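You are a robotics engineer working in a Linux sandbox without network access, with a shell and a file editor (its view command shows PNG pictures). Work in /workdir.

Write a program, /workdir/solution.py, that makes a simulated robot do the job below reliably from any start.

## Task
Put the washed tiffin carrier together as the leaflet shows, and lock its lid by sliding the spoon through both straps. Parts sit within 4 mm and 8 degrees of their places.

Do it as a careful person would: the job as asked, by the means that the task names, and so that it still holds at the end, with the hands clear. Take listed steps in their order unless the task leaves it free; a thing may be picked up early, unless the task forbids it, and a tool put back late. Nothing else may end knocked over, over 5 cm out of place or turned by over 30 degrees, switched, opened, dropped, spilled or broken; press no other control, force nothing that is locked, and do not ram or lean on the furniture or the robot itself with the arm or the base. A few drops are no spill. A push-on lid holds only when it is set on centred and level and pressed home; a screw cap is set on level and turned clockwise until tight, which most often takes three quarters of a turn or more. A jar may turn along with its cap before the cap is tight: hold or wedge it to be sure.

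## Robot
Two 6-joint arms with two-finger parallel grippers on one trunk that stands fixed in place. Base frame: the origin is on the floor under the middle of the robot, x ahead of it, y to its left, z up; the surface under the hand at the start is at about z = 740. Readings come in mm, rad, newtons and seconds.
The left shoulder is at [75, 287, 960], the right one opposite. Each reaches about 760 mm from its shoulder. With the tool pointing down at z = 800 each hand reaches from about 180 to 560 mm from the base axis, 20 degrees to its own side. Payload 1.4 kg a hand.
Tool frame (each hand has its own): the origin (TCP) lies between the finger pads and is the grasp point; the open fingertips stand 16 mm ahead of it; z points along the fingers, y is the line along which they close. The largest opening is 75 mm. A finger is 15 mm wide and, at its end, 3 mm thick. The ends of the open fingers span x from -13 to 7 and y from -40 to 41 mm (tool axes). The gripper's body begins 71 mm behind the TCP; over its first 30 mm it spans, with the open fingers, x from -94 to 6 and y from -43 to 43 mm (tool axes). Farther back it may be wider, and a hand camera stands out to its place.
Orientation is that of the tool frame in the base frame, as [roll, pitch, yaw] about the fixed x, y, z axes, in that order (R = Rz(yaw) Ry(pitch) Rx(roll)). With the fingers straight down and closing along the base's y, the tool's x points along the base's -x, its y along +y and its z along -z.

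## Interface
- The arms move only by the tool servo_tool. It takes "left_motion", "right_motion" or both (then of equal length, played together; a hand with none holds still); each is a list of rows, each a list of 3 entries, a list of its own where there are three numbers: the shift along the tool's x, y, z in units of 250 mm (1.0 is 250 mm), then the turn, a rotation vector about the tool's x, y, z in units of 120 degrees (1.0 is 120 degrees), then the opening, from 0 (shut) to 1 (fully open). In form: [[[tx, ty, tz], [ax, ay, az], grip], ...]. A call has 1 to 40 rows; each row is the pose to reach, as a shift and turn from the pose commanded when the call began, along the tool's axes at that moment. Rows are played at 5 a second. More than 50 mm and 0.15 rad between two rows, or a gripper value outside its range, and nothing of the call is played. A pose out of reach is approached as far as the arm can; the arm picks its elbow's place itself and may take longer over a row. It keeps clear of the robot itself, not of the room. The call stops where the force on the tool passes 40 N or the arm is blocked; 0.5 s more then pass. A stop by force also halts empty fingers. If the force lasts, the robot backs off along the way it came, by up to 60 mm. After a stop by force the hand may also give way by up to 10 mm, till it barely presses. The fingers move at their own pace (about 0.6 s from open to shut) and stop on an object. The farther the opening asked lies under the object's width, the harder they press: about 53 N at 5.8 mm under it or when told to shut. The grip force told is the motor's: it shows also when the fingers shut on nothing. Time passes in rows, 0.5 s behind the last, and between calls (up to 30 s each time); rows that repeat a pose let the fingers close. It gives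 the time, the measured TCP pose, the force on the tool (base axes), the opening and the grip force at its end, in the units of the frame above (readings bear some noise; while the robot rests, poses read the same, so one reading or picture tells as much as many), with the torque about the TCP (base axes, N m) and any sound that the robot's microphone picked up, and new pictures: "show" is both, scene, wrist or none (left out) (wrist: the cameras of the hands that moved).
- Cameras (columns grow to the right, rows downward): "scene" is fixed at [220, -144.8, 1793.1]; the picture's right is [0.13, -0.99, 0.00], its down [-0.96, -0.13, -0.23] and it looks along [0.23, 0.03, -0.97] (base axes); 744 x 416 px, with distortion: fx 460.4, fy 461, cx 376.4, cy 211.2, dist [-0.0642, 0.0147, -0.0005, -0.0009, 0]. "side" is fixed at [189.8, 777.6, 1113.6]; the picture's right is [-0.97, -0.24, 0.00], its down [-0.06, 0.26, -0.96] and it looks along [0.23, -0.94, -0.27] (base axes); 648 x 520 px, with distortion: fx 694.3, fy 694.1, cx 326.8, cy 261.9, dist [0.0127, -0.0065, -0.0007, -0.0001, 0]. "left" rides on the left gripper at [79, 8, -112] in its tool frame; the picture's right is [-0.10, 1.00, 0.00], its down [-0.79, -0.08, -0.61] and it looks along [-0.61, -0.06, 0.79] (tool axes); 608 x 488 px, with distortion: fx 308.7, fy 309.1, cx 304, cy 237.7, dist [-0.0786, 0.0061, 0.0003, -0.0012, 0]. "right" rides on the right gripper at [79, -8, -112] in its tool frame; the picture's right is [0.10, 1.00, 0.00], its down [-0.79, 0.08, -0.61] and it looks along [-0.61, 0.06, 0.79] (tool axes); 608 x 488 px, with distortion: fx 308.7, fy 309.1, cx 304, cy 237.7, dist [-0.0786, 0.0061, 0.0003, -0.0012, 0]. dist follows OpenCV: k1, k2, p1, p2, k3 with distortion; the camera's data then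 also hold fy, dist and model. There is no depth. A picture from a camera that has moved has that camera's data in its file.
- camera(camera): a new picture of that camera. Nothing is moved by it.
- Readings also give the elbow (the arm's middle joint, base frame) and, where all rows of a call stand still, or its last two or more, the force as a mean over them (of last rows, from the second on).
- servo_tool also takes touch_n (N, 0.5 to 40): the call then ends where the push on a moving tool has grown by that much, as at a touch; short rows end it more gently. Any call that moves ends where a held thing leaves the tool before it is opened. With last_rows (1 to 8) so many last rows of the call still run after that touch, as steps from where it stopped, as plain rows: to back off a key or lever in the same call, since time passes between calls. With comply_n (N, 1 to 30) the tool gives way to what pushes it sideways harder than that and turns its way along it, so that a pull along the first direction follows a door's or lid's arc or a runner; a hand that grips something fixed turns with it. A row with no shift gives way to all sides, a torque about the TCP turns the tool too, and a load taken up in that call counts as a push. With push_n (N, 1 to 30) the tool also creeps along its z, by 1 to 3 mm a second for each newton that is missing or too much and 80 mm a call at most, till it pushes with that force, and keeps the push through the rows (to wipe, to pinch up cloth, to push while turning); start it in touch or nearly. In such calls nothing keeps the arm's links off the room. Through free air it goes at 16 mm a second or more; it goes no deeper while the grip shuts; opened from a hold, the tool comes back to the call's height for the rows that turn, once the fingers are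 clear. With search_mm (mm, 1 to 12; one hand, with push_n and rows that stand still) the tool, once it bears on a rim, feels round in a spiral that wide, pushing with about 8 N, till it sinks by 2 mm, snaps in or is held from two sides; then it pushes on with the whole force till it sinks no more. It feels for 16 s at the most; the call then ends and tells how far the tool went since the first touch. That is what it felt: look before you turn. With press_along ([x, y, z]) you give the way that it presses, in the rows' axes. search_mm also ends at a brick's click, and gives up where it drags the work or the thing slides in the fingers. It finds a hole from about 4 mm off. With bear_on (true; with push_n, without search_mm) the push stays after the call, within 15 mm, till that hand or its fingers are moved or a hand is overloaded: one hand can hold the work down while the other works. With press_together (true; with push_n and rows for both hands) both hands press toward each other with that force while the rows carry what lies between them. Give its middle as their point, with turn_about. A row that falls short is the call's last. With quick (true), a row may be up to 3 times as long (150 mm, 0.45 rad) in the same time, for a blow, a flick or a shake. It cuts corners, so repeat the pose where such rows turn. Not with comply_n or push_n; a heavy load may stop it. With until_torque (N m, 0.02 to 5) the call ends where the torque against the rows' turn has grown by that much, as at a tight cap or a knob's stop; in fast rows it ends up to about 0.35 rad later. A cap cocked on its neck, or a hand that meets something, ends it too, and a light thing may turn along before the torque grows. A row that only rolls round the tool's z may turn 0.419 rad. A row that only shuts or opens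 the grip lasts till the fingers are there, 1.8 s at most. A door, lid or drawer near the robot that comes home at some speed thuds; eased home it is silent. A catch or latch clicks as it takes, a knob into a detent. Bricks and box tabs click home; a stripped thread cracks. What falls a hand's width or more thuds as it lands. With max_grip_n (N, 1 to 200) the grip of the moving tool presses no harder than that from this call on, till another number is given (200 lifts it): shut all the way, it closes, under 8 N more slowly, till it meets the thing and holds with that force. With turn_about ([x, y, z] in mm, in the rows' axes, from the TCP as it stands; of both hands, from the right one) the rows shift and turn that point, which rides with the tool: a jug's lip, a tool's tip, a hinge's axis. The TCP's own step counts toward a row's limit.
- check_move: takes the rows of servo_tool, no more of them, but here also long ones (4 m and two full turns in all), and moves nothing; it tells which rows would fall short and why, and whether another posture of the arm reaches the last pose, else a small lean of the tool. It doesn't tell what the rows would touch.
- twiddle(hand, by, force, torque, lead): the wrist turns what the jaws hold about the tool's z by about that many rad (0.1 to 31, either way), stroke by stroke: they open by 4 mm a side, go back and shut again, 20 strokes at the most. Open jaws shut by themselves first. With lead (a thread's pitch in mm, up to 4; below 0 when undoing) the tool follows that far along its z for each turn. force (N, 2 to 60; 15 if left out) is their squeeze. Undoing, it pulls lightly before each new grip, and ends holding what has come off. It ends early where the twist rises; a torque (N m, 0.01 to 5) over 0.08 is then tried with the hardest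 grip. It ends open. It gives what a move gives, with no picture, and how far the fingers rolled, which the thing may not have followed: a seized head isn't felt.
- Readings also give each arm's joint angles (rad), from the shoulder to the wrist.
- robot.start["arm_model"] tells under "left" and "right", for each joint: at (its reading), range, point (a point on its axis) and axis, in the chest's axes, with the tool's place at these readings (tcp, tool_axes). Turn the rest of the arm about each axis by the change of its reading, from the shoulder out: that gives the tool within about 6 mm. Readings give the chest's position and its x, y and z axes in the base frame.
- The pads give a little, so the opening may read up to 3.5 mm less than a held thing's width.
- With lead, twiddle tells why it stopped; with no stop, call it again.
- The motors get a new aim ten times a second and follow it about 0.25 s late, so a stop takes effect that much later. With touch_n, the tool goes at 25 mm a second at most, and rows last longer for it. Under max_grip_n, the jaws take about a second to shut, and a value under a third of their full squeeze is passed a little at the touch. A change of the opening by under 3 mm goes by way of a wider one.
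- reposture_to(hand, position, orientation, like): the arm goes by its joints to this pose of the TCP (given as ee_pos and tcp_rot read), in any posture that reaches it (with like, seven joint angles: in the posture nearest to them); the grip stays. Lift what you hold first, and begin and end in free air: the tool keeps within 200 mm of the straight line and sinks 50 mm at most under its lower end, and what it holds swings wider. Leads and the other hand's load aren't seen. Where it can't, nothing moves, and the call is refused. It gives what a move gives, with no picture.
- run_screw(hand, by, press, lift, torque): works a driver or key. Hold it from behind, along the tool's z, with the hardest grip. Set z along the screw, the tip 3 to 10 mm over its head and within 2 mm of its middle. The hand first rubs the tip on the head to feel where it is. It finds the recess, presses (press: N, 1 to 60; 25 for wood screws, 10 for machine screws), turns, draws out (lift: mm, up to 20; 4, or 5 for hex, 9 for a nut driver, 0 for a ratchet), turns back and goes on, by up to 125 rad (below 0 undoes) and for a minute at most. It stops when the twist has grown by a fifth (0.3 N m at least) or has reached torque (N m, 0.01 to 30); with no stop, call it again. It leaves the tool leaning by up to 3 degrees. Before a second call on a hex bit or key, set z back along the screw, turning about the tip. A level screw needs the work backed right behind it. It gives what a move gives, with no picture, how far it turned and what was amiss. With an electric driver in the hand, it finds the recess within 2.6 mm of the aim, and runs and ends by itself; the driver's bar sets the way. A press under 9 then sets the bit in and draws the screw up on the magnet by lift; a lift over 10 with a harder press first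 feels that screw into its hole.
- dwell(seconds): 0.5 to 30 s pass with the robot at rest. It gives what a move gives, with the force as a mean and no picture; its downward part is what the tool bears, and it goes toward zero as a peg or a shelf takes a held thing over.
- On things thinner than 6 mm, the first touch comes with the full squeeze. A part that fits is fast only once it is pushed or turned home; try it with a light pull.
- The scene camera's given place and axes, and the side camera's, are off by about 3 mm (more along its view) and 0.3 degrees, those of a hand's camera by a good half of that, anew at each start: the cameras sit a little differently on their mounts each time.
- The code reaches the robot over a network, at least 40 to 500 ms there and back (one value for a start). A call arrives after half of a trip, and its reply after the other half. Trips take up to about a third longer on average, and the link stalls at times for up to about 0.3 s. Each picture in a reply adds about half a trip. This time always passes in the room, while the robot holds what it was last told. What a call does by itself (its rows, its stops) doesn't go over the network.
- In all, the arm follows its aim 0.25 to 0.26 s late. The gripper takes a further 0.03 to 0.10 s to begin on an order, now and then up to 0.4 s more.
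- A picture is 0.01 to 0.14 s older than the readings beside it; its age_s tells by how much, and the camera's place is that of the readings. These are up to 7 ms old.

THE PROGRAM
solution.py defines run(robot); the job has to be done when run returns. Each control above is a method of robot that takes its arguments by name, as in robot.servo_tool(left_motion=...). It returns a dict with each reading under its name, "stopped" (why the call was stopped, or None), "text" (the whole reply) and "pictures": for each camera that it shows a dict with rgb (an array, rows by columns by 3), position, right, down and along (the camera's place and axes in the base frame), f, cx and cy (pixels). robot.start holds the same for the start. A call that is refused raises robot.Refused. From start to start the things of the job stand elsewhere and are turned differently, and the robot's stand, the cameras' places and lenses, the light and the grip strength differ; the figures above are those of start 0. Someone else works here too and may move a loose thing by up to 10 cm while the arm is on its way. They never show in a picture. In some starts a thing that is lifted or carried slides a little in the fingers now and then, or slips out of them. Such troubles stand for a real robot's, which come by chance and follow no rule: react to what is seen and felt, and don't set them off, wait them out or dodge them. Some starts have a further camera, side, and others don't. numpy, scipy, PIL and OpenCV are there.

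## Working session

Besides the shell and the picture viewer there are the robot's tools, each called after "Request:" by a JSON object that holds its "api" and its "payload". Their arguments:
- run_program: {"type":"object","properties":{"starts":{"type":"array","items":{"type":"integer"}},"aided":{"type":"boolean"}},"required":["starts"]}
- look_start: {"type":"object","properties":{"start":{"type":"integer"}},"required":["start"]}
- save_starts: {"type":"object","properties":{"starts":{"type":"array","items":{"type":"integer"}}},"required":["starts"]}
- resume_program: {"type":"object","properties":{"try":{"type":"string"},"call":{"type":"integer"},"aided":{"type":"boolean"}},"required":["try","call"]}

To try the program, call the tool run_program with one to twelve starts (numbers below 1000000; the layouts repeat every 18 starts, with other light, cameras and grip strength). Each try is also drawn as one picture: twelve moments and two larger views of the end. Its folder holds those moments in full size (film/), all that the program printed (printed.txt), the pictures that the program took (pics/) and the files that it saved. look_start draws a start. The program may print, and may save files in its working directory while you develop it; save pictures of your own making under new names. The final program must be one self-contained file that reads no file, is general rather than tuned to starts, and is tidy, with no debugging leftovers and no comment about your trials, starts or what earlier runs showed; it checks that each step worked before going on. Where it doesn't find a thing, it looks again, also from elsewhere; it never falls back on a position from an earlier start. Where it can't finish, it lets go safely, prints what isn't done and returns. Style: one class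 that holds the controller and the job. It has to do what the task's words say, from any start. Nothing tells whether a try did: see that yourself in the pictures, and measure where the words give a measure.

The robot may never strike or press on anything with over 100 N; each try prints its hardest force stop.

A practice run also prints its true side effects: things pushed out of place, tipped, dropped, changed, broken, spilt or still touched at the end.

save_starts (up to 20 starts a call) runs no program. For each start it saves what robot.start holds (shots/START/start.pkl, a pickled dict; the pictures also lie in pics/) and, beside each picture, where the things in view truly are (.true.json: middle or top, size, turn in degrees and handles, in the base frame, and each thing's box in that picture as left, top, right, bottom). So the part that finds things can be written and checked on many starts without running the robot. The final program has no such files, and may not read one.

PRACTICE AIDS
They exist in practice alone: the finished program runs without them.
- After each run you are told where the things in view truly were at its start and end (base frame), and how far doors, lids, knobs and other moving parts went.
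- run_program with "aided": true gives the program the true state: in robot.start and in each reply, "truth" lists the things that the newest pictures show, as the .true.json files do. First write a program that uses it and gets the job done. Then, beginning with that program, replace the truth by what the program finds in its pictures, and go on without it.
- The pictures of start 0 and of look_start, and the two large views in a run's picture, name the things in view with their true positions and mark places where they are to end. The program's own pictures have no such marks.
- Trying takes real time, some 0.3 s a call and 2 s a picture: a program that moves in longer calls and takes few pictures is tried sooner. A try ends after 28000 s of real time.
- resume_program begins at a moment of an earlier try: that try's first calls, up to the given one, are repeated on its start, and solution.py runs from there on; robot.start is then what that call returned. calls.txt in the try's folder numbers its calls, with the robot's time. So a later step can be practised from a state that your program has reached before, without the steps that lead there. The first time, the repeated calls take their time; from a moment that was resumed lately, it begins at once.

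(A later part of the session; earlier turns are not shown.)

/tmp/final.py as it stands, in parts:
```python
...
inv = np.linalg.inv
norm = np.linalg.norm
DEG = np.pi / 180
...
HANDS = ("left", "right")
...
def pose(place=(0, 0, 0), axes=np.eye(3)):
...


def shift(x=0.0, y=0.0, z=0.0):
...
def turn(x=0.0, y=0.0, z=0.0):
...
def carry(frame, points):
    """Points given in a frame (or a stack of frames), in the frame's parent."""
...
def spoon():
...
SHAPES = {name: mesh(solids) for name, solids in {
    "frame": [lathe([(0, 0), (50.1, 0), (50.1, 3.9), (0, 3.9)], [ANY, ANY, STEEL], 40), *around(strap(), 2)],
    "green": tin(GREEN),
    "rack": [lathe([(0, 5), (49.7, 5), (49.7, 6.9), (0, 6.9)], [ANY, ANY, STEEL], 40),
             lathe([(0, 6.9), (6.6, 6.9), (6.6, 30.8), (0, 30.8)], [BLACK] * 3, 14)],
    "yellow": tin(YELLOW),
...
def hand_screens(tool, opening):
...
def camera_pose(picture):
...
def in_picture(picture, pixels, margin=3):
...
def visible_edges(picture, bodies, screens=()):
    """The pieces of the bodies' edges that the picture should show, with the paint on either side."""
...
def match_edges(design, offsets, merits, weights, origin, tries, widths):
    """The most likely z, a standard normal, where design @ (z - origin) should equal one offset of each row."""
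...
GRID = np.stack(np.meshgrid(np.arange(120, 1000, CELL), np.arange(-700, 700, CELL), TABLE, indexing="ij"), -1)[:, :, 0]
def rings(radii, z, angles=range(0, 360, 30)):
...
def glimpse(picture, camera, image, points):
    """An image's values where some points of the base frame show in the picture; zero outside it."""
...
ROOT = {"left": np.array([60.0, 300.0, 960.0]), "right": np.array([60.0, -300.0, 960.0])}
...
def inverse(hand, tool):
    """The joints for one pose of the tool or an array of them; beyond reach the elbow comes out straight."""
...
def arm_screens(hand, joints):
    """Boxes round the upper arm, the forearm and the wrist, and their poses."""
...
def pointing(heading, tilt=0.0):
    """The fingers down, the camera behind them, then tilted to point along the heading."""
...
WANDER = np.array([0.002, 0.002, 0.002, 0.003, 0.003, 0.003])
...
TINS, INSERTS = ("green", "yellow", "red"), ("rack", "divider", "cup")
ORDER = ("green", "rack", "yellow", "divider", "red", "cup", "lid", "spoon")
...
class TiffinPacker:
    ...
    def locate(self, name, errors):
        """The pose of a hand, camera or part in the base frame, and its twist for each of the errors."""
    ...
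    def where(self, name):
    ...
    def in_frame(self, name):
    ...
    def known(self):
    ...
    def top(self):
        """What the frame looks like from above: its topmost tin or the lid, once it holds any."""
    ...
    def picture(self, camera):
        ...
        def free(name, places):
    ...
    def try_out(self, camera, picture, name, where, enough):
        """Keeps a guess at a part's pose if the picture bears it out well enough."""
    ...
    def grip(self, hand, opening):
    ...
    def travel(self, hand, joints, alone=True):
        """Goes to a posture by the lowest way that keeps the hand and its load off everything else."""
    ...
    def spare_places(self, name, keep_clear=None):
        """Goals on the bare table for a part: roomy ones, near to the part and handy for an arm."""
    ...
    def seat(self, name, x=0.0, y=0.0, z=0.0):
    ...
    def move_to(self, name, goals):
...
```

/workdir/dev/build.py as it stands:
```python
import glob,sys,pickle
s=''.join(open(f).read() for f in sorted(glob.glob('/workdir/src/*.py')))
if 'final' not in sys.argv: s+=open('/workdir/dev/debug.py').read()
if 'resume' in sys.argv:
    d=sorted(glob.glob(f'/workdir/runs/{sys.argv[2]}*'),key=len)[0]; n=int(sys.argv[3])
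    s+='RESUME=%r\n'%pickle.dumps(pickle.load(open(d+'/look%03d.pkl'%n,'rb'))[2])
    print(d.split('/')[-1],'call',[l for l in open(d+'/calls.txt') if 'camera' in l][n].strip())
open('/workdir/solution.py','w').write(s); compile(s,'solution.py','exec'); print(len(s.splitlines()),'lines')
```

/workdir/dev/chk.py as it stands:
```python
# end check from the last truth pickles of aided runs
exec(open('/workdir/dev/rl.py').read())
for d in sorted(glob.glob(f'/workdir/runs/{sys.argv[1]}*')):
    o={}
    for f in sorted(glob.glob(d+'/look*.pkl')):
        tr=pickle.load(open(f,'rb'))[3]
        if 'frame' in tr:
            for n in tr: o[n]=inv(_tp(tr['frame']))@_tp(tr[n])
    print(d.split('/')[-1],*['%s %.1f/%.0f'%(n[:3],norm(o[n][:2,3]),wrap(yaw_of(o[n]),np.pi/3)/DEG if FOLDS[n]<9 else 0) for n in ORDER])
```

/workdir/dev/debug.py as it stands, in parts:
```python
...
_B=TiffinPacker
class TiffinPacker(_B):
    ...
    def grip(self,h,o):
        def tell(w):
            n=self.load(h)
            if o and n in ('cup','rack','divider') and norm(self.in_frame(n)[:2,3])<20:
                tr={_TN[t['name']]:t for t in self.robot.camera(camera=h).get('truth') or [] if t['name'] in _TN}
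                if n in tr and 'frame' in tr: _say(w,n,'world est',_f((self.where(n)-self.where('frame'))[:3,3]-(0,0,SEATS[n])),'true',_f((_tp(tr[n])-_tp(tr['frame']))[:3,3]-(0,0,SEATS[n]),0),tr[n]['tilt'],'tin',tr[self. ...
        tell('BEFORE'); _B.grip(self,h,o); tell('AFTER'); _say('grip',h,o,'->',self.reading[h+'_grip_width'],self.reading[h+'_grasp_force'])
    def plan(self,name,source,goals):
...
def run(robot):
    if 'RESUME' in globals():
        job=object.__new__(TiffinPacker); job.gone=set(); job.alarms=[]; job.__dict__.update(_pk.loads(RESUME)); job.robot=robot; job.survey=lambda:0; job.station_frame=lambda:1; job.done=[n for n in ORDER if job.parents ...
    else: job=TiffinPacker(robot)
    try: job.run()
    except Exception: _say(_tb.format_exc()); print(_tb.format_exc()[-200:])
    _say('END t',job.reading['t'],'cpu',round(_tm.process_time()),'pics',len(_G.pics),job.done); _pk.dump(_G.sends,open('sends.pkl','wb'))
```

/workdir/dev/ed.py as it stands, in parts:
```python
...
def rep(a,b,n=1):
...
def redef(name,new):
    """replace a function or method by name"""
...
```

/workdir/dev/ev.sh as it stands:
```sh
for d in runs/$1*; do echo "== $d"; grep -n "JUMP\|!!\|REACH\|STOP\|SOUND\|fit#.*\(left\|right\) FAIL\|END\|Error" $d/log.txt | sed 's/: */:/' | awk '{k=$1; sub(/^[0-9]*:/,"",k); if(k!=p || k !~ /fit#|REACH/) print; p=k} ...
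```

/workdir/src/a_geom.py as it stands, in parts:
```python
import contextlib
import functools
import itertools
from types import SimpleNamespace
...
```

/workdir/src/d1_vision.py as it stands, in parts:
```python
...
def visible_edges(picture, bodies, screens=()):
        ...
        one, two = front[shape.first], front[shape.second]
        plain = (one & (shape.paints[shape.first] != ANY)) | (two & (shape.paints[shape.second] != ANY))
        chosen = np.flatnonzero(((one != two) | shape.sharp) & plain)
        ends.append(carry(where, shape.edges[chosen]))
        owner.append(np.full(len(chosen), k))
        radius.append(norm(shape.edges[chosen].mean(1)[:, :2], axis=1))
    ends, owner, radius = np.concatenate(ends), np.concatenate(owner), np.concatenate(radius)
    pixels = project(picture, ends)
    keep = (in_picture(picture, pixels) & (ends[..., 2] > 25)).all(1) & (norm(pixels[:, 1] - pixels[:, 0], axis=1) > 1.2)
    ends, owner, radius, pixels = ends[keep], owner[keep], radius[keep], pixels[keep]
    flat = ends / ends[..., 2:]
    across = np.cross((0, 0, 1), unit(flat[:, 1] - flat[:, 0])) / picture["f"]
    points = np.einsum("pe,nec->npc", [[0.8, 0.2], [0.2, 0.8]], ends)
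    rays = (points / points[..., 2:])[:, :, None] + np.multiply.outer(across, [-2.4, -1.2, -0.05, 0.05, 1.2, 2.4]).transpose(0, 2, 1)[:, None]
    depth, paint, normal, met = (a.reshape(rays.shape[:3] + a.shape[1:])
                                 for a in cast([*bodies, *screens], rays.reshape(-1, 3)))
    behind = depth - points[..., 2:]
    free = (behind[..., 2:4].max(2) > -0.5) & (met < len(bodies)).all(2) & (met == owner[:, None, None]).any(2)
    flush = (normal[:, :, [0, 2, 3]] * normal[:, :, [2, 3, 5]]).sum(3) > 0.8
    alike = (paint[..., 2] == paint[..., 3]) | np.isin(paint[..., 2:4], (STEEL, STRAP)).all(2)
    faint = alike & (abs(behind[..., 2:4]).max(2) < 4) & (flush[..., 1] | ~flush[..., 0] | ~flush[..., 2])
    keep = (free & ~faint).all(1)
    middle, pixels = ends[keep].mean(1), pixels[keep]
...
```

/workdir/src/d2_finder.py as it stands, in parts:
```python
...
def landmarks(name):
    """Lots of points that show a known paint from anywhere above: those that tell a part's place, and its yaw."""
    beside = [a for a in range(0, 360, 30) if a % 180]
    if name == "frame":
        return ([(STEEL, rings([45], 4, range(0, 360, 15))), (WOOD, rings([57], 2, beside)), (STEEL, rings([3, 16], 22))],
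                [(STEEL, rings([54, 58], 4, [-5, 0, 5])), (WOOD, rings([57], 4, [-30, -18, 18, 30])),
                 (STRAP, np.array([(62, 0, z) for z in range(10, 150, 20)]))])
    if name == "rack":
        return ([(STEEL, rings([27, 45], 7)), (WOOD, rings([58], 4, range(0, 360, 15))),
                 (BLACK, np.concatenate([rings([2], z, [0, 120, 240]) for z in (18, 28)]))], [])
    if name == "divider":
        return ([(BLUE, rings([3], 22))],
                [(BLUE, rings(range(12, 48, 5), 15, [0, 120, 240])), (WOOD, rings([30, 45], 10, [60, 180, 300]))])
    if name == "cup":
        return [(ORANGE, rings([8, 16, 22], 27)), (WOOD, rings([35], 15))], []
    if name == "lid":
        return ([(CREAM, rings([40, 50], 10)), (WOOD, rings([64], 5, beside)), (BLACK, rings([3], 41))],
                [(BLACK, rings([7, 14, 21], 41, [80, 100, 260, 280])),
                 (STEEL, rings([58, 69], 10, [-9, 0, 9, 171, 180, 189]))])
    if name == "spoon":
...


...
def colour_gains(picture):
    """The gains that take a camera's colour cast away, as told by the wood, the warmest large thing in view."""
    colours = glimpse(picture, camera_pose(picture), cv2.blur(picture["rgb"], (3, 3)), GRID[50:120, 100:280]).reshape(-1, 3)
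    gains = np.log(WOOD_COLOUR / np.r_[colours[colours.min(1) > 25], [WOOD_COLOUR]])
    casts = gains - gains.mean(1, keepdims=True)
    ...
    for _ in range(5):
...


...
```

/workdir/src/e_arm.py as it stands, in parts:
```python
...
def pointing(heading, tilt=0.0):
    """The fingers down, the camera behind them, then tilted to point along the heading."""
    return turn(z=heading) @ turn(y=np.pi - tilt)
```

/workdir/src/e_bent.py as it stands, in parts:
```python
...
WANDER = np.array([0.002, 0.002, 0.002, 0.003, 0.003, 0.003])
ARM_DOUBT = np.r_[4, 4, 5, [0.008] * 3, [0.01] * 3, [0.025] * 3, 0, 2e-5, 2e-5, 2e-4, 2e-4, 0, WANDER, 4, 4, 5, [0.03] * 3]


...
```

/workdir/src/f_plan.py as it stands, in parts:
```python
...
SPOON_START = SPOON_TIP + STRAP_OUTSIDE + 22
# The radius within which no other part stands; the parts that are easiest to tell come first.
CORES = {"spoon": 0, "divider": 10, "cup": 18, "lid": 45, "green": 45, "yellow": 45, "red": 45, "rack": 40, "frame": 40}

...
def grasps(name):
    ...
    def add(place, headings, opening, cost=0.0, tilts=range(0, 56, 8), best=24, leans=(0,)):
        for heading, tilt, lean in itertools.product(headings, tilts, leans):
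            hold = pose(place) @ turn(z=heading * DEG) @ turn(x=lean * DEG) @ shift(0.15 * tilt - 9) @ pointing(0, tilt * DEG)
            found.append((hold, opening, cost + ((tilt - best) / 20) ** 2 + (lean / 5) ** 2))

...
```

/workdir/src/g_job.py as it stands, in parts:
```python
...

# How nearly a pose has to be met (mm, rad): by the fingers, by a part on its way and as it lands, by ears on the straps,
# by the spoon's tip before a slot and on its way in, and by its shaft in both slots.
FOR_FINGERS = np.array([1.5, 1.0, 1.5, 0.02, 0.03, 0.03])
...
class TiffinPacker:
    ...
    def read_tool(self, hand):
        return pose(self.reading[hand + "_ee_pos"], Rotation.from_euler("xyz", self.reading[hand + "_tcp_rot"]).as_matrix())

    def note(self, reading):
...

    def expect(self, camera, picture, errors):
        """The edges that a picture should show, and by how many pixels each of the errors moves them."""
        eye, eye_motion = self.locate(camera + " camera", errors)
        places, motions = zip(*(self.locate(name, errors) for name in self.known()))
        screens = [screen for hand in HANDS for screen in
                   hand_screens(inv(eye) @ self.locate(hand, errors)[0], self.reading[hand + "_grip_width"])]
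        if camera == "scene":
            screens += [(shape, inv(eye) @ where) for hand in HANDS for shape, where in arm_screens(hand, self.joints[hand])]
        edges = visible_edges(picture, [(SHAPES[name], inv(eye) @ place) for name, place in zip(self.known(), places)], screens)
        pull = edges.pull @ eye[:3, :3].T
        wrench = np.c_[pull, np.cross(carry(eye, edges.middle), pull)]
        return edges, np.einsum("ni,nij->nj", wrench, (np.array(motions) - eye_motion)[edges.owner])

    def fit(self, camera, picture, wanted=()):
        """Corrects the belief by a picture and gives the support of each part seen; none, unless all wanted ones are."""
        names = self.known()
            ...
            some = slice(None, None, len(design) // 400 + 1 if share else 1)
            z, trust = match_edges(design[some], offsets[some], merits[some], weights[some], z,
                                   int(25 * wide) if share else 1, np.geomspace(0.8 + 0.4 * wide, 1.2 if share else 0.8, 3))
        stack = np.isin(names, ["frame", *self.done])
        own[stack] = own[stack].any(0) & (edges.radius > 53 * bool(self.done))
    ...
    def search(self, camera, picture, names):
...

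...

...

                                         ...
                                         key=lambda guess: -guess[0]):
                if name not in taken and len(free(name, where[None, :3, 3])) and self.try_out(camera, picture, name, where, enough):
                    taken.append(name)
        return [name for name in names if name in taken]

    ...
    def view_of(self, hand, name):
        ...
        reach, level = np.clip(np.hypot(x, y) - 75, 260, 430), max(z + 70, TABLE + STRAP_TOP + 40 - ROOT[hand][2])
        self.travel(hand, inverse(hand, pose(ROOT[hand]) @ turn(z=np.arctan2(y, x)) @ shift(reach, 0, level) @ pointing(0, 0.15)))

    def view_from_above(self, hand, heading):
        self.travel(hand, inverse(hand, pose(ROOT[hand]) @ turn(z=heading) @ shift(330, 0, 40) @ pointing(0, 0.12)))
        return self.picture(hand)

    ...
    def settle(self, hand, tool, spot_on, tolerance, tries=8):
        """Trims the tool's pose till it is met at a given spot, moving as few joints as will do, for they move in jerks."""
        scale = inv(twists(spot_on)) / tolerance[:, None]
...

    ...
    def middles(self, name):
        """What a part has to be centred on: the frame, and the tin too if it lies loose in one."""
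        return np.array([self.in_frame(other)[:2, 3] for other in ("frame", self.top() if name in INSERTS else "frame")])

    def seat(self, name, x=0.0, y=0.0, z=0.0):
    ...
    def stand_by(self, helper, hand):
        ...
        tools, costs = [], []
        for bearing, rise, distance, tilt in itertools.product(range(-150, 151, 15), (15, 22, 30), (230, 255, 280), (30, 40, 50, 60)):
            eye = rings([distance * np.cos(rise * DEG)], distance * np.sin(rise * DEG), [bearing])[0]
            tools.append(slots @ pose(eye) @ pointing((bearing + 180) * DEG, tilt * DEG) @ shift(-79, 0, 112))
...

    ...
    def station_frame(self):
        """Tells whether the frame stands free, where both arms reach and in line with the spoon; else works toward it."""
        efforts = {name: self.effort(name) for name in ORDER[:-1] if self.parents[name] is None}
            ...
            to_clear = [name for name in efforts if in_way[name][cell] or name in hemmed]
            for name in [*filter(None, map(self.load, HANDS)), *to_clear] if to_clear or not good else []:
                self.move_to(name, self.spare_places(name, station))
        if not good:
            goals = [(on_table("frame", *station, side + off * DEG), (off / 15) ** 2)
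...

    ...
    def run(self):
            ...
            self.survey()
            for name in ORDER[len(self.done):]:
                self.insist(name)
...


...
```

```bash
cd /workdir && cat > /tmp/e.py <<'E'
exec(open('/workdir/dev/ed.py').read())
rep('''import contextlib
import functools
''','''"""Puts the tiffin carrier together and locks its lid with the spoon.

The parts are found by their colours, and placed exactly by fitting the edges of their shapes to the pictures. The same
fit tells how far the arms are from their readings. The frame is stood where both arms reach, and is filled in the
leaflet's order; each part is looked at in the fingers and again in its seat. Lengths are in mm, poses are 4 x 4.
"""
import contextlib
import functools
''')
rep('''    keep = (in_picture(picture, pixels) & (ends[..., 2] > 25)).all(1) & (norm(pixels[:, 1] - pixels[:, 0], axis=1) > 1.2)
''','''    keep = (in_picture(picture, pixels) & (ends[..., 2] > 25)).all(1)
    keep &= norm(pixels[:, 1] - pixels[:, 0], axis=1) > 1.2
''')
rep('''    rays = (points / points[..., 2:])[:, :, None] + np.multiply.outer(across, [-2.4, -1.2, -0.05, 0.05, 1.2, 2.4]).transpose(0, 2, 1)[:, None]
''','''    probes = np.einsum("s,nc->nsc", [-2.4, -1.2, -0.05, 0.05, 1.2, 2.4], across)
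    rays = (points / points[..., 2:])[:, :, None] + probes[:, None]
''')
rep('''(WOOD, rings([57], 2, beside)), (STEEL, rings([3, 16], 22))],''','''(WOOD, rings([57], 2, beside)),
                 (STEEL, rings([3, 16], 22))],''')
rep('''    colours = glimpse(picture, camera_pose(picture), cv2.blur(picture["rgb"], (3, 3)), GRID[50:120, 100:280]).reshape(-1, 3)
''','''    within_reach = GRID[50:120, 100:280].reshape(-1, 3)
    colours = glimpse(picture, camera_pose(picture), cv2.blur(picture["rgb"], (3, 3)), within_reach)
''')
rep('''[0.025] * 3, 0, 2e-5, 2e-5, 2e-4, 2e-4, 0, WANDER, 4''','''[0.025] * 3, 0, 2e-5, 2e-5, 2e-4, 2e-4, 0,
                  WANDER, 4''')
rep('''            hold = pose(place) @ turn(z=heading * DEG) @ turn(x=lean * DEG) @ shift(0.15 * tilt - 9) @ pointing(0, tilt * DEG)
''','''            fingers = shift(0.15 * tilt - 9) @ pointing(0, tilt * DEG)
            hold = pose(place) @ turn(z=heading * DEG) @ turn(x=lean * DEG) @ fingers
''')
rep('''by a part on its way and as it lands, by ears on the straps,
# by the spoon's''','''by a part on its way and as it lands,
# by ears on the straps, by the spoon's''')
rep('''        return pose(self.reading[hand + "_ee_pos"], Rotation.from_euler("xyz", self.reading[hand + "_tcp_rot"]).as_matrix())
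''','''        axes = Rotation.from_euler("xyz", self.reading[hand + "_tcp_rot"]).as_matrix()
        return pose(self.reading[hand + "_ee_pos"], axes)
''')
redef('expect','''
    def expect(self, camera, picture, errors):
        """The edges that a picture should show, and by how many pixels each of the errors moves them."""
        eye, eye_motion = self.locate(camera + " camera", errors)
        places, motions = zip(*(self.locate(name, errors) for name in self.known()))
        bodies, screens = [(SHAPES[name], inv(eye) @ place) for name, place in zip(self.known(), places)], []
        for hand in HANDS:
            screens += hand_screens(self.locate(hand, errors)[0], self.reading[hand + "_grip_width"])
            if camera == "scene":
                screens += arm_screens(hand, self.joints[hand])
        edges = visible_edges(picture, bodies, [(shape, inv(eye) @ place) for shape, place in screens])
        pull = edges.pull @ eye[:3, :3].T
        wrench = np.c_[pull, np.cross(carry(eye, edges.middle), pull)]
        return edges, np.einsum("ni,nij->nj", wrench, (np.array(motions) - eye_motion)[edges.owner])
''')
rep('''"""Corrects the belief by a picture and gives the support of each part seen; none, unless all wanted ones are."""''',
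'''"""If a picture shows the wanted parts, corrects the belief by it and gives the support of each part seen."""''')
rep('''            z, trust = match_edges(design[some], offsets[some], merits[some], weights[some], z,
                                   int(25 * wide) if share else 1, np.geomspace(0.8 + 0.4 * wide, 1.2 if share else 0.8, 3))
''','''            tries, finest = (int(25 * wide), 1.2) if share else (1, 0.8)
            z, trust = match_edges(design[some], offsets[some], merits[some], weights[some], z, tries,
                                   np.geomspace(0.8 + 0.4 * wide, finest, 3))
''')
rep('''                if name not in taken and len(free(name, where[None, :3, 3])) and self.try_out(camera, picture, name, where, enough):
''','''                if (name not in taken and len(free(name, where[None, :3, 3]))
                        and self.try_out(camera, picture, name, where, enough)):
''')
rep('''        self.travel(hand, inverse(hand, pose(ROOT[hand]) @ turn(z=np.arctan2(y, x)) @ shift(reach, 0, level) @ pointing(0, 0.15)))
''','''        self.travel(hand, looking_down(hand, np.arctan2(y, x), reach, level))
''')
rep('''        self.travel(hand, inverse(hand, pose(ROOT[hand]) @ turn(z=heading) @ shift(330, 0, 40) @ pointing(0, 0.12)))
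''','''        self.travel(hand, looking_down(hand, heading, 330, 40))
''')
rep('''    return turn(z=heading) @ turn(y=np.pi - tilt)
''','''    return turn(z=heading) @ turn(y=np.pi - tilt)


def looking_down(hand, heading, reach, level):
    """The posture with the fingers nearly upright, at some reach and level from the arm's root."""
    return inverse(hand, pose(ROOT[hand]) @ turn(z=heading) @ shift(reach, 0, level) @ pointing(0, 0.14))
''')
rep('''"""Trims the tool's pose till it is met at a given spot, moving as few joints as will do, for they move in jerks."""''',
'''"""Trims the tool's pose till it is met at a given spot, with as few joints as will do."""''')
rep('''        return np.array([self.in_frame(other)[:2, 3] for other in ("frame", self.top() if name in INSERTS else "frame")])
''','''        others = ["frame", self.top()] if name in INSERTS else ["frame"]
        return np.array([self.in_frame(other)[:2, 3] for other in others])
''')
rep('''        for bearing, rise, distance, tilt in itertools.product(range(-150, 151, 15), (15, 22, 30), (230, 255, 280), (30, 40, 50, 60)):
''','''        views = itertools.product(range(-150, 151, 15), (15, 22, 30), (230, 255, 280), (30, 40, 50, 60))
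        for bearing, rise, distance, tilt in views:
''')
rep('''"""Tells whether the frame stands free, where both arms reach and in line with the spoon; else works toward it."""''',
'''"""Tells whether the frame stands free, in reach of both arms and in line with the spoon; else sees to it."""''')
rep('''# The radius within which no other part stands; the parts that are easiest to tell come first.
CORES = {"spoon": 0, "divider": 10, "cup": 18, "lid": 45, "green": 45, "yellow": 45, "red": 45, "rack": 40, "frame": 40}''',
'''CORES = dict(zip(("frame", *ORDER), (40, 45, 40, 45, 10, 45, 18, 45, 0)))  # no other part stands within this radius''')
rep('''            for name in [*filter(None, map(self.load, HANDS)), *to_clear] if to_clear or not good else []:
                self.move_to(name, self.spare_places(name, station))
''','''            if to_clear or not good:
                for name in [*filter(None, map(self.load, HANDS)), *to_clear]:
                    self.move_to(name, self.spare_places(name, station))
''')
rep("for name in ORDER[len(self.done):]:","for name in ORDER:")
rep('''job.done=[n for n in ORDER if job.parents[n]=="frame"]''','''job.done=[]; job.insist=lambda n,f=job.insist,d=[n for n in ORDER if job.parents[n]=="frame"]: n in d or f(n)''')
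rep("tell('BEFORE'); _B.grip(self,h,o); tell('AFTER');","_B.grip(self,h,o);")
E
python3 /tmp/e.py; python3 dev/build.py; awk 'length>120' src/*.py
```

```text
1788 lines
```

Request:
{"api": "run_program", "payload": {"starts": [21,25,28,31,32,33,34,35,37,38], "aided": true}}

```text
start 21: the program ran to its end; ended at 769 s after 403 calls; force stops 0; side effects: none; picture: runs/033_start21/film.png
truly, at the start (base frame, mm): tiffin frame middle [593.0, -86.0, 820.0], turned -100.0 degrees; green tin middle [402.0, -342.0, 763.0], turned -1.0 degrees; yellow tin middle [529.0, 114.0, 763.0], turned 89.0 degrees; red tin middle [372.0, 167.0, 763.0], turned -178.0 degrees; rice rack middle [437.0, -55.0, 755.0], turned -98.0 degrees; divider middle [439.0, -199.0, 755.0], turned -33.0 degrees; sauce cup middle [544.0, -229.0, 754.0], turned -168.0 degrees; tiffin lid middle [571.0, -332.0, 762.0], turned -1.0 degrees; long spoon middle [338.0, -122.0, 757.0], turned -90.0 degrees; spoon rest middle [338.0, -118.0, 748.0], turned -90.0 degrees; thumb nut middle [356.0, 330.0, 748.0], turned -90.0 degrees; new washer middle [441.0, 325.0, 759.0], turned -90.0 degrees; knurled headgear middle [526.0, 315.0, 778.0], turned -90.0 degrees
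truly, at the end (base frame, mm): tiffin frame middle [427.0, -18.0, 820.0], turned -89.0 degrees; green tin middle [428.0, -19.0, 767.0], turned 90.0 degrees; yellow tin middle [427.0, -18.0, 809.0], turned 91.0 degrees; red tin middle [428.0, -18.0, 851.0], turned 91.0 degrees; rice rack middle [427.0, -20.0, 766.0], turned 168.0 degrees; divider middle [428.0, -30.0, 808.0], turned -89.0 degrees; sauce cup middle [428.0, -18.0, 849.0], turned 101.0 degrees; tiffin lid middle [426.0, -17.0, 890.0], turned 91.0 degrees; long spoon middle [428.0, -40.0, 881.0], turned -89.0 degrees; spoon rest middle [338.0, -118.0, 748.0], turned -90.0 degrees; cross handle middle [361.0, 575.0, 746.0], turned -75.0 degrees; thumb nut middle [356.0, 330.0, 748.0], turned -90.0 degrees

start 25: the program ran to its end; ended at 764 s after 377 calls; force stops 0; side effects: none; picture: runs/033_start25/film.png
truly, at the start (base frame, mm): tiffin frame middle [542.0, -80.0, 820.0], turned -91.0 degrees; green tin middle [338.0, -406.0, 763.0], turned 143.0 degrees; yellow tin middle [500.0, 149.0, 763.0], turned -96.0 degrees; red tin middle [335.0, 141.0, 763.0], turned 122.0 degrees; rice rack middle [420.0, -128.0, 755.0], turned -90.0 degrees; divider middle [359.0, -249.0, 755.0], turned -91.0 degrees; sauce cup middle [509.0, -244.0, 754.0], turned -124.0 degrees; tiffin lid middle [539.0, -381.0, 762.0], turned -6.0 degrees; long spoon middle [269.0, -119.0, 757.0], turned -95.0 degrees; spoon rest middle [269.0, -116.0, 748.0], turned -95.0 degrees; thumb nut middle [306.0, 280.0, 748.0], turned -90.0 degrees; new washer middle [391.0, 275.0, 759.0], turned -90.0 degrees; knurled headgear middle [476.0, 265.0, 778.0], turned -90.0 degrees
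truly, at the end (base frame, mm): tiffin frame middle [422.0, 1.0, 820.0], turned -89.0 degrees; green tin middle [422.0, 1.0, 767.0], turned -90.0 degrees; yellow tin middle [422.0, 2.0, 809.0], turned -89.0 degrees; red tin middle [422.0, 1.0, 851.0], turned 91.0 degrees; rice rack middle [422.0, 1.0, 766.0], turned -91.0 degrees; sauce cup middle [421.0, 2.0, 849.0], turned -66.0 degrees; tiffin lid middle [423.0, 1.0, 890.0], turned 91.0 degrees; long spoon middle [421.0, -20.0, 881.0], turned -90.0 degrees; spoon rest middle [269.0, -116.0, 748.0], turned -95.0 degrees; cross handle middle [311.0, 525.0, 746.0], turned -75.0 degrees; thumb nut middle [306.0, 280.0, 748.0], turned -90.0 degrees; scrap tray middle [441.0, 565.0, 753.0], turned -88.0 degrees

start 28: the program ran to its end; ended at 758 s after 396 calls; force stops 0; side effects: none; picture: runs/033_start28/film.png
truly, at the start (base frame, mm): tiffin frame middle [526.0, 59.0, 820.0], turned 168.0 degrees; green tin middle [298.0, -299.0, 763.0], turned -18.0 degrees; yellow tin middle [481.0, 264.0, 763.0], turned -179.0 degrees; red tin middle [296.0, 205.0, 763.0], turned -131.0 degrees; rice rack middle [373.0, 16.0, 755.0], turned -85.0 degrees; divider middle [374.0, -153.0, 755.0], turned -10.0 degrees; sauce cup middle [525.0, -128.0, 754.0], turned -118.0 degrees; tiffin lid middle [512.0, -319.0, 762.0], turned 163.0 degrees; long spoon middle [270.0, -48.0, 757.0], turned -91.0 degrees; spoon rest middle [271.0, -45.0, 748.0], turned -91.0 degrees; thumb nut middle [306.0, 380.0, 748.0], turned -90.0 degrees; new washer middle [391.0, 375.0, 759.0], turned -90.0 degrees; knurled headgear middle [476.0, 365.0, 778.0], turned -90.0 degrees; bell cover middle [546.0, 450.0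, 760.0], turned -90.0 degrees
truly, at the end (base frame, mm): tiffin frame middle [421.0, -17.0, 820.0], turned -90.0 degrees; green tin middle [422.0, -17.0, 767.0], turned 91.0 degrees; yellow tin middle [420.0, -17.0, 809.0], turned 91.0 degrees; red tin middle [421.0, -17.0, 851.0], turned 90.0 degrees; rice rack middle [422.0, -18.0, 766.0], turned -117.0 degrees; divider middle [421.0, -30.0, 808.0], turned -91.0 degrees; sauce cup middle [421.0, -17.0, 849.0], turned -119.0 degrees; tiffin lid middle [421.0, -18.0, 890.0], turned 90.0 degrees; long spoon middle [422.0, -38.0, 881.0], turned -90.0 degrees; spoon rest middle [271.0, -45.0, 748.0], turned -91.0 degrees; thumb nut middle [306.0, 380.0, 748.0], turned -90.0 degrees; cross handle middle [311.0, 625.0, 746.0], turned -75.0 degrees; new washer middle [391.0, 375.0, 759.0], turned -90.0 degrees

start 31: the program ran to its end; ended at 823 s after 435 calls; force stops 0; side effects: none; picture: runs/033_start31/film.png
truly, at the start (base frame, mm): tiffin frame middle [596.0, 137.0, 820.0], turned 165.0 degrees; green tin middle [395.0, -188.0, 763.0], turned -11.0 degrees; yellow tin middle [570.0, 301.0, 763.0], turned 175.0 degrees; red tin middle [406.0, 343.0, 763.0], turned -97.0 degrees; rice rack middle [447.0, 91.0, 755.0], turned -81.0 degrees; divider middle [439.0, -47.0, 755.0], turned -24.0 degrees; sauce cup middle [545.0, -23.0, 754.0], turned 100.0 degrees; tiffin lid middle [593.0, -193.0, 762.0], turned 9.0 degrees; long spoon middle [314.0, 72.0, 757.0], turned -88.0 degrees; spoon rest middle [314.0, 75.0, 748.0], turned -88.0 degrees; thumb nut middle [356.0, 480.0, 748.0], turned -90.0 degrees; new washer middle [441.0, 475.0, 759.0], turned -90.0 degrees;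 knurled headgear middle [526.0, 465.0, 778.0], turned -90.0 degrees
truly, at the end (base frame, mm): tiffin frame middle [451.0, -39.0, 820.0], turned 86.0 degrees; green tin middle [451.0, -38.0, 767.0], turned 85.0 degrees; yellow tin middle [451.0, -39.0, 809.0], turned 86.0 degrees; red tin middle [451.0, -39.0, 851.0], turned 85.0 degrees; rice rack middle [452.0, -39.0, 766.0], turned -97.0 degrees; divider middle [462.0, -34.0, 808.0], turned 25.0 degrees; sauce cup middle [452.0, -39.0, 849.0], turned 143.0 degrees; tiffin lid middle [451.0, -39.0, 890.0], turned 86.0 degrees; long spoon middle [450.0, -60.0, 881.0], turned -94.0 degrees; thumb nut middle [356.0, 480.0, 748.0], turned -90.0 degrees; spoon rest middle [314.0, 75.0, 748.0], turned -88.0 degrees; new washer middle [441.0, 475.0, 759.0], turned -90.0 degrees; cross handle middle [361.0, 725.0, 746.0], turned -75.0 degrees

start 32: the program ran to its end; ended at 829 s after 369 calls; force stops 0; side effects: none; picture: runs/033_start32/film.png
truly, at the start (base frame, mm): tiffin frame middle [593.0, -138.0, 820.0], turned 73.0 degrees; green tin middle [373.0, -311.0, 763.0], turned 9.0 degrees; yellow tin middle [572.0, 172.0, 763.0], turned -24.0 degrees; red tin middle [382.0, 185.0, 763.0], turned -113.0 degrees; rice rack middle [426.0, 0.0, 755.0], turned -104.0 degrees; divider middle [444.0, -148.0, 755.0], turned 179.0 degrees; sauce cup middle [620.0, 25.0, 754.0], turned -23.0 degrees; tiffin lid middle [564.0, -324.0, 762.0], turned 22.0 degrees; long spoon middle [316.0, -120.0, 757.0], turned -92.0 degrees; thumb nut middle [356.0, 330.0, 748.0], turned -90.0 degrees; new washer middle [441.0, 325.0, 759.0], turned -90.0 degrees; spoon rest middle [317.0, -117.0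, 748.0], turned -92.0 degrees; knurled headgear middle [526.0, 315.0, 778.0], turned -90.0 degrees
truly, at the end (base frame, mm): tiffin frame middle [420.0, -17.0, 820.0], turned 90.0 degrees; green tin middle [420.0, -18.0, 767.0], turned 90.0 degrees; yellow tin middle [420.0, -17.0, 809.0], turned -90.0 degrees; red tin middle [419.0, -17.0, 851.0], turned -90.0 degrees; rice rack middle [420.0, -18.0, 766.0], turned -138.0 degrees; divider middle [409.0, -10.0, 808.0], turned 150.0 degrees; sauce cup middle [419.0, -19.0, 849.0], turned -85.0 degrees; tiffin lid middle [420.0, -17.0, 890.0], turned 90.0 degrees; long spoon middle [419.0, -38.0, 881.0], turned -90.0 degrees; spoon rest middle [317.0, -117.0, 748.0], turned -92.0 degrees; cross handle middle [361.0, 575.0, 746.0], turned -75.0 degrees; thumb nut middle [356.0, 330.0, 748.0], turned -90.0 degrees

start 33: the program ran to its end; ended at 806 s after 392 calls; force stops 0; side effects: none; picture: runs/033_start33/film.png
truly, at the start (base frame, mm): tiffin frame middle [538.0, -106.0, 820.0], turned -97.0 degrees; green tin middle [340.0, -338.0, 763.0], turned -7.0 degrees; yellow tin middle [520.0, 81.0, 763.0], turned 2.0 degrees; red tin middle [342.0, 183.0, 763.0], turned -58.0 degrees; rice rack middle [368.0, -57.0, 755.0], turned -90.0 degrees; divider middle [413.0, -190.0, 755.0], turned -21.0 degrees; sauce cup middle [520.0, -223.0, 754.0], turned -96.0 degrees; tiffin lid middle [514.0, -326.0, 762.0], turned 2.0 degrees; long spoon middle [284.0, -101.0, 757.0], turned -90.0 degrees; spoon rest middle [284.0, -98.0, 748.0], turned -90.0 degrees; thumb nut middle [306.0, 330.0, 748.0], turned -90.0 degrees; new washer middle [391.0, 325.0, 759.0], turned -90.0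 degrees; knurled headgear middle [476.0, 315.0, 778.0], turned -90.0 degrees; tiffin leaflet middle [710.0, -85.0, 873.0], turned -90.0 degrees
truly, at the end (base frame, mm): tiffin frame middle [429.0, -24.0, 820.0], turned -89.0 degrees; green tin middle [428.0, -23.0, 767.0], turned 91.0 degrees; yellow tin middle [429.0, -24.0, 809.0], turned -89.0 degrees; red tin middle [429.0, -23.0, 851.0], turned -90.0 degrees; rice rack middle [428.0, -24.0, 766.0], turned 178.0 degrees; divider middle [429.0, -35.0, 808.0], turned -90.0 degrees; sauce cup middle [429.0, -23.0, 849.0], turned 162.0 degrees; tiffin lid middle [430.0, -24.0, 890.0], turned 91.0 degrees; long spoon middle [430.0, -45.0, 881.0], turned -89.0 degrees; spoon rest middle [284.0, -98.0, 748.0], turned -90.0 degrees; cross handle middle [311.0, 575.0, 746.0], turned -75.0 degrees; thumb nut middle [306.0, 330.0, 748.0], turned -90.0 degrees; new washer middle [391.0, 325.0, 759.0], turned -90.0 degrees; scrap tray middle [441.0, 615.0, 753.0], turned -88.0 degrees

start 34: the program ran to its end; ended at 725 s after 380 calls; force stops 0; side effects: none; picture: runs/033_start34/film.png
truly, at the start (base frame, mm): tiffin frame middle [539.0, -25.0, 820.0], turned -155.0 degrees; green tin middle [315.0, -289.0, 763.0], turned 2.0 degrees; yellow tin middle [516.0, 203.0, 763.0], turned 171.0 degrees; red tin middle [324.0, 177.0, 763.0], turned 29.0 degrees; rice rack middle [378.0, 17.0, 755.0], turned -81.0 degrees; divider middle [362.0, -152.0, 755.0], turned 171.0 degrees; sauce cup middle [468.0, -169.0, 754.0], turned -104.0 degrees; tiffin lid middle [524.0, -286.0, 762.0], turned 7.0 degrees; long spoon middle [275.0, -47.0, 757.0], turned -88.0 degrees; spoon rest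 middle [275.0, -44.0, 748.0], turned -88.0 degrees; thumb nut middle [306.0, 380.0, 748.0], turned -90.0 degrees; new washer middle [391.0, 375.0, 759.0], turned -90.0 degrees; knurled headgear middle [476.0, 365.0, 778.0], turned -90.0 degrees; bell cover middle [546.0, 450.0, 760.0], turned -90.0 degrees
truly, at the end (base frame, mm): tiffin frame middle [421.0, -24.0, 820.0], turned -91.0 degrees; green tin middle [421.0, -24.0, 767.0], turned 89.0 degrees; yellow tin middle [422.0, -25.0, 809.0], turned 89.0 degrees; red tin middle [421.0, -24.0, 851.0], turned -91.0 degrees; rice rack middle [420.0, -24.0, 766.0], turned -175.0 degrees; divider middle [422.0, -36.0, 808.0], turned -91.0 degrees; sauce cup middle [422.0, -25.0, 849.0], turned -138.0 degrees; tiffin lid middle [421.0, -24.0, 890.0], turned -91.0 degrees; long spoon middle [421.0, -45.0, 881.0], turned -91.0 degrees; spoon rest middle [275.0, -44.0, 748.0], turned -88.0 degrees; thumb nut middle [306.0, 380.0, 748.0], turned -90.0 degrees; cross handle middle [311.0, 625.0, 746.0], turned -75.0 degrees; new washer middle [391.0, 375.0, 759.0], turned -90.0 degrees

start 35: the program ran to its end; ended at 752 s after 399 calls; force stops 0; side effects: none; picture: runs/033_start35/film.png
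truly, at the start (base frame, mm): tiffin frame middle [536.0, -49.0, 820.0], turned -3.0 degrees; green tin middle [321.0, -362.0, 763.0], turned -43.0 degrees; yellow tin middle [541.0, 125.0, 763.0], turned 82.0 degrees; red tin middle [346.0, 188.0, 763.0], turned 131.0 degrees; rice rack middle [396.0, -4.0, 755.0], turned -89.0 degrees; divider middle [376.0, -181.0, 755.0], turned 82.0 degrees; sauce cup middle [532.0, -145.0, 754.0], turned -92.0 degrees; tiffin lid middle [523.0, -327.0, 762.0], turned 1.0 degrees; long spoon middle [273.0, -34.0, 757.0], turned -89.0 degrees; spoon rest middle [273.0, -30.0, 748.0], turned -89.0 degrees; thumb nut middle [306.0, 330.0, 748.0], turned -90.0 degrees; new washer middle [391.0, 325.0, 759.0], turned -90.0 degrees; knurled headgear middle [476.0, 315.0, 778.0], turned -90.0 degrees; bell cover middle [546.0, 400.0, 760.0], turned -90.0 degrees
truly, at the end (base frame, mm): tiffin frame middle [427.0, -21.0, 820.0], turned -95.0 degrees; green tin middle [428.0, -21.0, 767.0], turned 85.0 degrees; yellow tin middle [427.0, -22.0, 809.0], turned 84.0 degrees; red tin middle [427.0, -21.0, 851.0], turned 85.0 degrees; rice rack middle [426.0, -21.0, 766.0], turned -111.0 degrees; divider middle [437.0, -16.0, 808.0], turned 25.0 degrees; sauce cup middle [427.0, -22.0, 849.0], turned 174.0 degrees; tiffin lid middle [428.0, -20.0, 890.0], turned -95.0 degrees; long spoon middle [425.0, -41.0, 881.0], turned -96.0 degrees; spoon rest middle [273.0, -30.0, 748.0], turned -89.0 degrees; cross handle middle [311.0, 575.0, 746.0], turned -75.0 degrees; thumb nut middle [306.0, 330.0, 748.0], turned -90.0 degrees; new washer middle [391.0, 325.0, 759.0], turned -90.0 degrees
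Trying again: the red is not where it was.

start 37: the program ran to its end; ended at 650 s after 234 calls; force stops 0; side effects: none; picture: runs/033_start37/film.png
truly, at the start (base frame, mm): tiffin frame middle [596.0, 61.0, 820.0], turned -161.0 degrees; green tin middle [393.0, -206.0, 763.0], turned -178.0 degrees; yellow tin middle [587.0, 261.0, 763.0], turned -19.0 degrees; red tin middle [398.0, 324.0, 763.0], turned -161.0 degrees; rice rack middle [432.0, 152.0, 755.0], turned -96.0 degrees; divider middle [437.0, 1.0, 755.0], turned 151.0 degrees; sauce cup middle [536.0, -61.0, 754.0], turned -100.0 degrees; tiffin lid middle [554.0, -198.0, 762.0], turned -1.0 degrees; long spoon middle [326.0, 32.0, 757.0], turned -93.0 degrees; spoon rest middle [326.0, 35.0, 748.0], turned -93.0 degrees; thumb nut middle [356.0, 480.0, 748.0], turned -90.0 degrees; new washer middle [441.0, 475.0, 759.0], turned -90.0 degrees; knurled headgear middle [526.0, 465.0, 778.0], turned -90.0 degrees; bell cover middle [596.0, 550.0, 760.0], turned -90.0 degrees
truly, at the end (base frame, mm): tiffin frame middle [565.0, 448.0, 768.0], turned -16.0 degrees; green tin middle [393.0, -206.0, 763.0], turned -178.0 degrees; yellow tin middle [576.0, 207.0, 763.0], turned -71.0 degrees; red tin middle [385.0, 323.0, 763.0], turned -156.0 degrees; rice rack middle [432.0, 152.0, 755.0], turned -96.0 degrees; divider middle [327.0, 228.0, 755.0], turned 120.0 degrees; sauce cup middle [536.0, -61.0, 754.0], turned -100.0 degrees; tiffin lid middle [554.0, -198.0, 762.0], turned -1.0 degrees; long spoon middle [326.0, 32.0, 757.0], turned -93.0 degrees; thumb nut middle [356.0, 480.0, 748.0], turned -90.0 degrees; spoon rest middle [326.0, 35.0, 748.0],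 turned -93.0 degrees; new washer middle [441.0, 475.0, 759.0], turned -90.0 degrees; cross handle middle [361.0, 725.0, 746.0], turned -75.0 degrees
Trying again: lost sight of the frame.
Trying again: the left hand did not get there: stopped in row 19 (left hand): the held thing left the tool; the commanded pose is now the measured one.
Trying again: cannot find: frame.
Trying again: cannot find: frame.
Trying again: cannot find: frame.
Trying again: cannot find: frame.
Trying again: cannot find: frame.
Trying again: cannot find: frame.
Stopped: the green could not be put in its place. Not done: green, rack, yellow, divider, red, cup, lid, spoon.

start 38: the program ran to its end; ended at 833 s after 417 calls; force stops 0; side effects: none; picture: runs/033_start38/film.png
truly, at the start (base frame, mm): tiffin frame middle [582.0, 68.0, 820.0], turned -72.0 degrees; green tin middle [389.0, -184.0, 763.0], turned -5.0 degrees; yellow tin middle [556.0, 299.0, 763.0], turned -97.0 degrees; red tin middle [374.0, 301.0, 763.0], turned -153.0 degrees; rice rack middle [437.0, 124.0, 755.0], turned -82.0 degrees; divider middle [443.0, -52.0, 755.0], turned -17.0 degrees; sauce cup middle [630.0, -73.0, 754.0], turned 52.0 degrees; tiffin lid middle [580.0, -222.0, 762.0], turned 158.0 degrees; long spoon middle [335.0, 33.0, 757.0], turned -83.0 degrees; spoon rest middle [335.0, 36.0, 748.0], turned -83.0 degrees; thumb nut middle [356.0, 480.0, 748.0], turned -90.0 degrees; new washer middle [441.0, 475.0, 759.0], turned -90.0 degrees; knurled headgear middle [526.0, 465.0, 778.0], turned -90.0 degrees
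truly, at the end (base frame, mm): tiffin frame middle [475.0, -19.0, 820.0], turned -90.0 degrees; green tin middle [474.0, -20.0, 767.0], turned 90.0 degrees; yellow tin middle [474.0, -19.0, 809.0], turned -90.0 degrees; red tin middle [474.0, -19.0, 851.0], turned 90.0 degrees; rice rack middle [474.0, -20.0, 766.0], turned -97.0 degrees; divider middle [484.0, -14.0, 808.0], turned 30.0 degrees; sauce cup middle [476.0, -19.0, 849.0], turned 36.0 degrees; tiffin lid middle [475.0, -18.0, 890.0], turned 90.0 degrees; long spoon middle [474.0, -41.0, 881.0], turned -90.0 degrees; thumb nut middle [356.0, 480.0, 748.0], turned -90.0 degrees; spoon rest middle [335.0, 36.0, 748.0], turned -83.0 degrees; new washer middle [441.0, 475.0, 759.0], turned -90.0 degrees; cross handle middle [361.0, 725.0, 746.0], turned -75.0 degrees
```

```bash
cd /workdir && bash dev/ev.sh 033 | sed "s/\['green.*//"; python3 dev/chk.py 033; grep "> inspect" runs/033*/log.txt
```

```text
== runs/033_start21
309:END t 769.4 cpu 42 pics 97 
== runs/033_start25
290:END t 764.4 cpu 39 pics 90 
== runs/033_start28
312:END t 758.3 cpu 43 pics 97 
== runs/033_start31
347:END t 822.6 cpu 52 pics 110 
== runs/033_start32
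207:JUMP cup [620.0, 25.0, 754.0] -23.0 -> [626.0, 86.0, 754.0] -25.0 0
208:fit#62 left FAIL cup?90/17/0
314:END t 829.2 cpu 42 pics 97 
== runs/033_start33
309:END t 805.5 cpu 44 pics 97 
== runs/033_start34
309:END t 724.9 cpu 41 pics 97 
== runs/033_start35
19:JUMP red [346.0, 188.0, 763.0] 131.0 -> [409.0, 219.0, 763.0] 133.0 0
33:!! the red is not where it was
334:END t 751.9 cpu 47 pics 104 
== runs/033_start37
48:fit#14 left FAIL fra?84/40/37
51:!! lost sight of the frame
54:fit#15 left FAIL fra?83/41/38
57:STOP at [523.0 343.8 925.3][3.3 11.2 131.1]
58:!! the left hand did not get there: stopped in row 19 (left hand): the held thing left the tool; the commanded pose is now the 
63:JUMP yellow [587.0, 261.0, 763.0] -19.0 -> [576.0, 207.0, 763.0] -71.0 0
64:JUMP red [398.0, 324.0, 763.0] -161.0 -> [385.0, 323.0, 763.0] -156.0 0
82:fit#18 left FAIL fra?110/11/12
93:fit#19 right FAIL fra?122/33/39
104:fit#20 left FAIL fra?92/12/8
115:fit#21 right FAIL fra?45/40/45
126:fit#22 left FAIL fra?116/31/31
137:fit#23 right FAIL fra?108/38/35
145:!! cannot find: frame
== runs/033_start38
38:JUMP frame [582.0, 68.0, 820.0] -72.0 -> [577.0, 154.0, 820.0] -69.0 0
39:fit#10 left FAIL fra?73/16/16
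198:fit#56 left FAIL 
343:END t 833.4 cpu 50 pics 103 
033_start21 gre 1.4/-1 rac 2.0/0 yel 0.0/0 div 0.9/0 red 1.0/0 cup 1.0/0 lid 1.4/0 spo 1.2/0
033_start25 gre 0.0/-1 rac 0.0/0 yel 1.0/0 div 0.3/-1 red 0.0/0 cup 1.4/0 lid 1.0/0 spo 1.0/-1
033_start28 gre 1.0/1 rac 1.4/0 yel 1.0/1 div 1.3/-1 red 0.0/0 cup 0.0/0 lid 1.0/0 spo 1.0/0
033_start31 gre 1.0/-1 rac 1.0/0 yel 0.0/0 div 0.4/-1 red 0.0/-1 cup 1.0/0 lid 0.0/0 spo 0.5/0
033_start32 gre 1.0/0 rac 1.0/0 yel 0.0/-0 div 1.4/0 red 1.0/-0 cup 2.2/0 lid 0.0/0 spo 1.0/-0
033_start33 gre 1.4/0 rac 1.0/0 yel 0.0/0 div 0.7/-1 red 1.0/-1 cup 1.0/0 lid 1.0/0 spo 0.6/0
033_start34 gre 0.0/0 rac 1.0/0 yel 1.4/0 div 1.2/0 red 0.0/0 cup 1.4/0 lid 0.0/0 spo 0.4/0
033_start35 gre 1.0/-0 rac 1.0/0 yel 1.0/-1 div 0.6/0 red 0.0/-0 cup 1.0/0 lid 1.4/0 spo 0.9/-1
033_start37 gre 676.2/18 rac 324.5/0 yel 241.3/5 div 326.9/16 red 219.1/-20 cup 509.8/0 lid 646.1/15 spo 461.1/-17
033_start38 gre 1.4/0 rac 1.4/0 yel 1.0/0 div 1.4/-0 red 1.0/0 cup 1.0/0 lid 1.0/0 spo 1.4/0
runs/033_start38/log.txt: > inspect divider c240 t494
```

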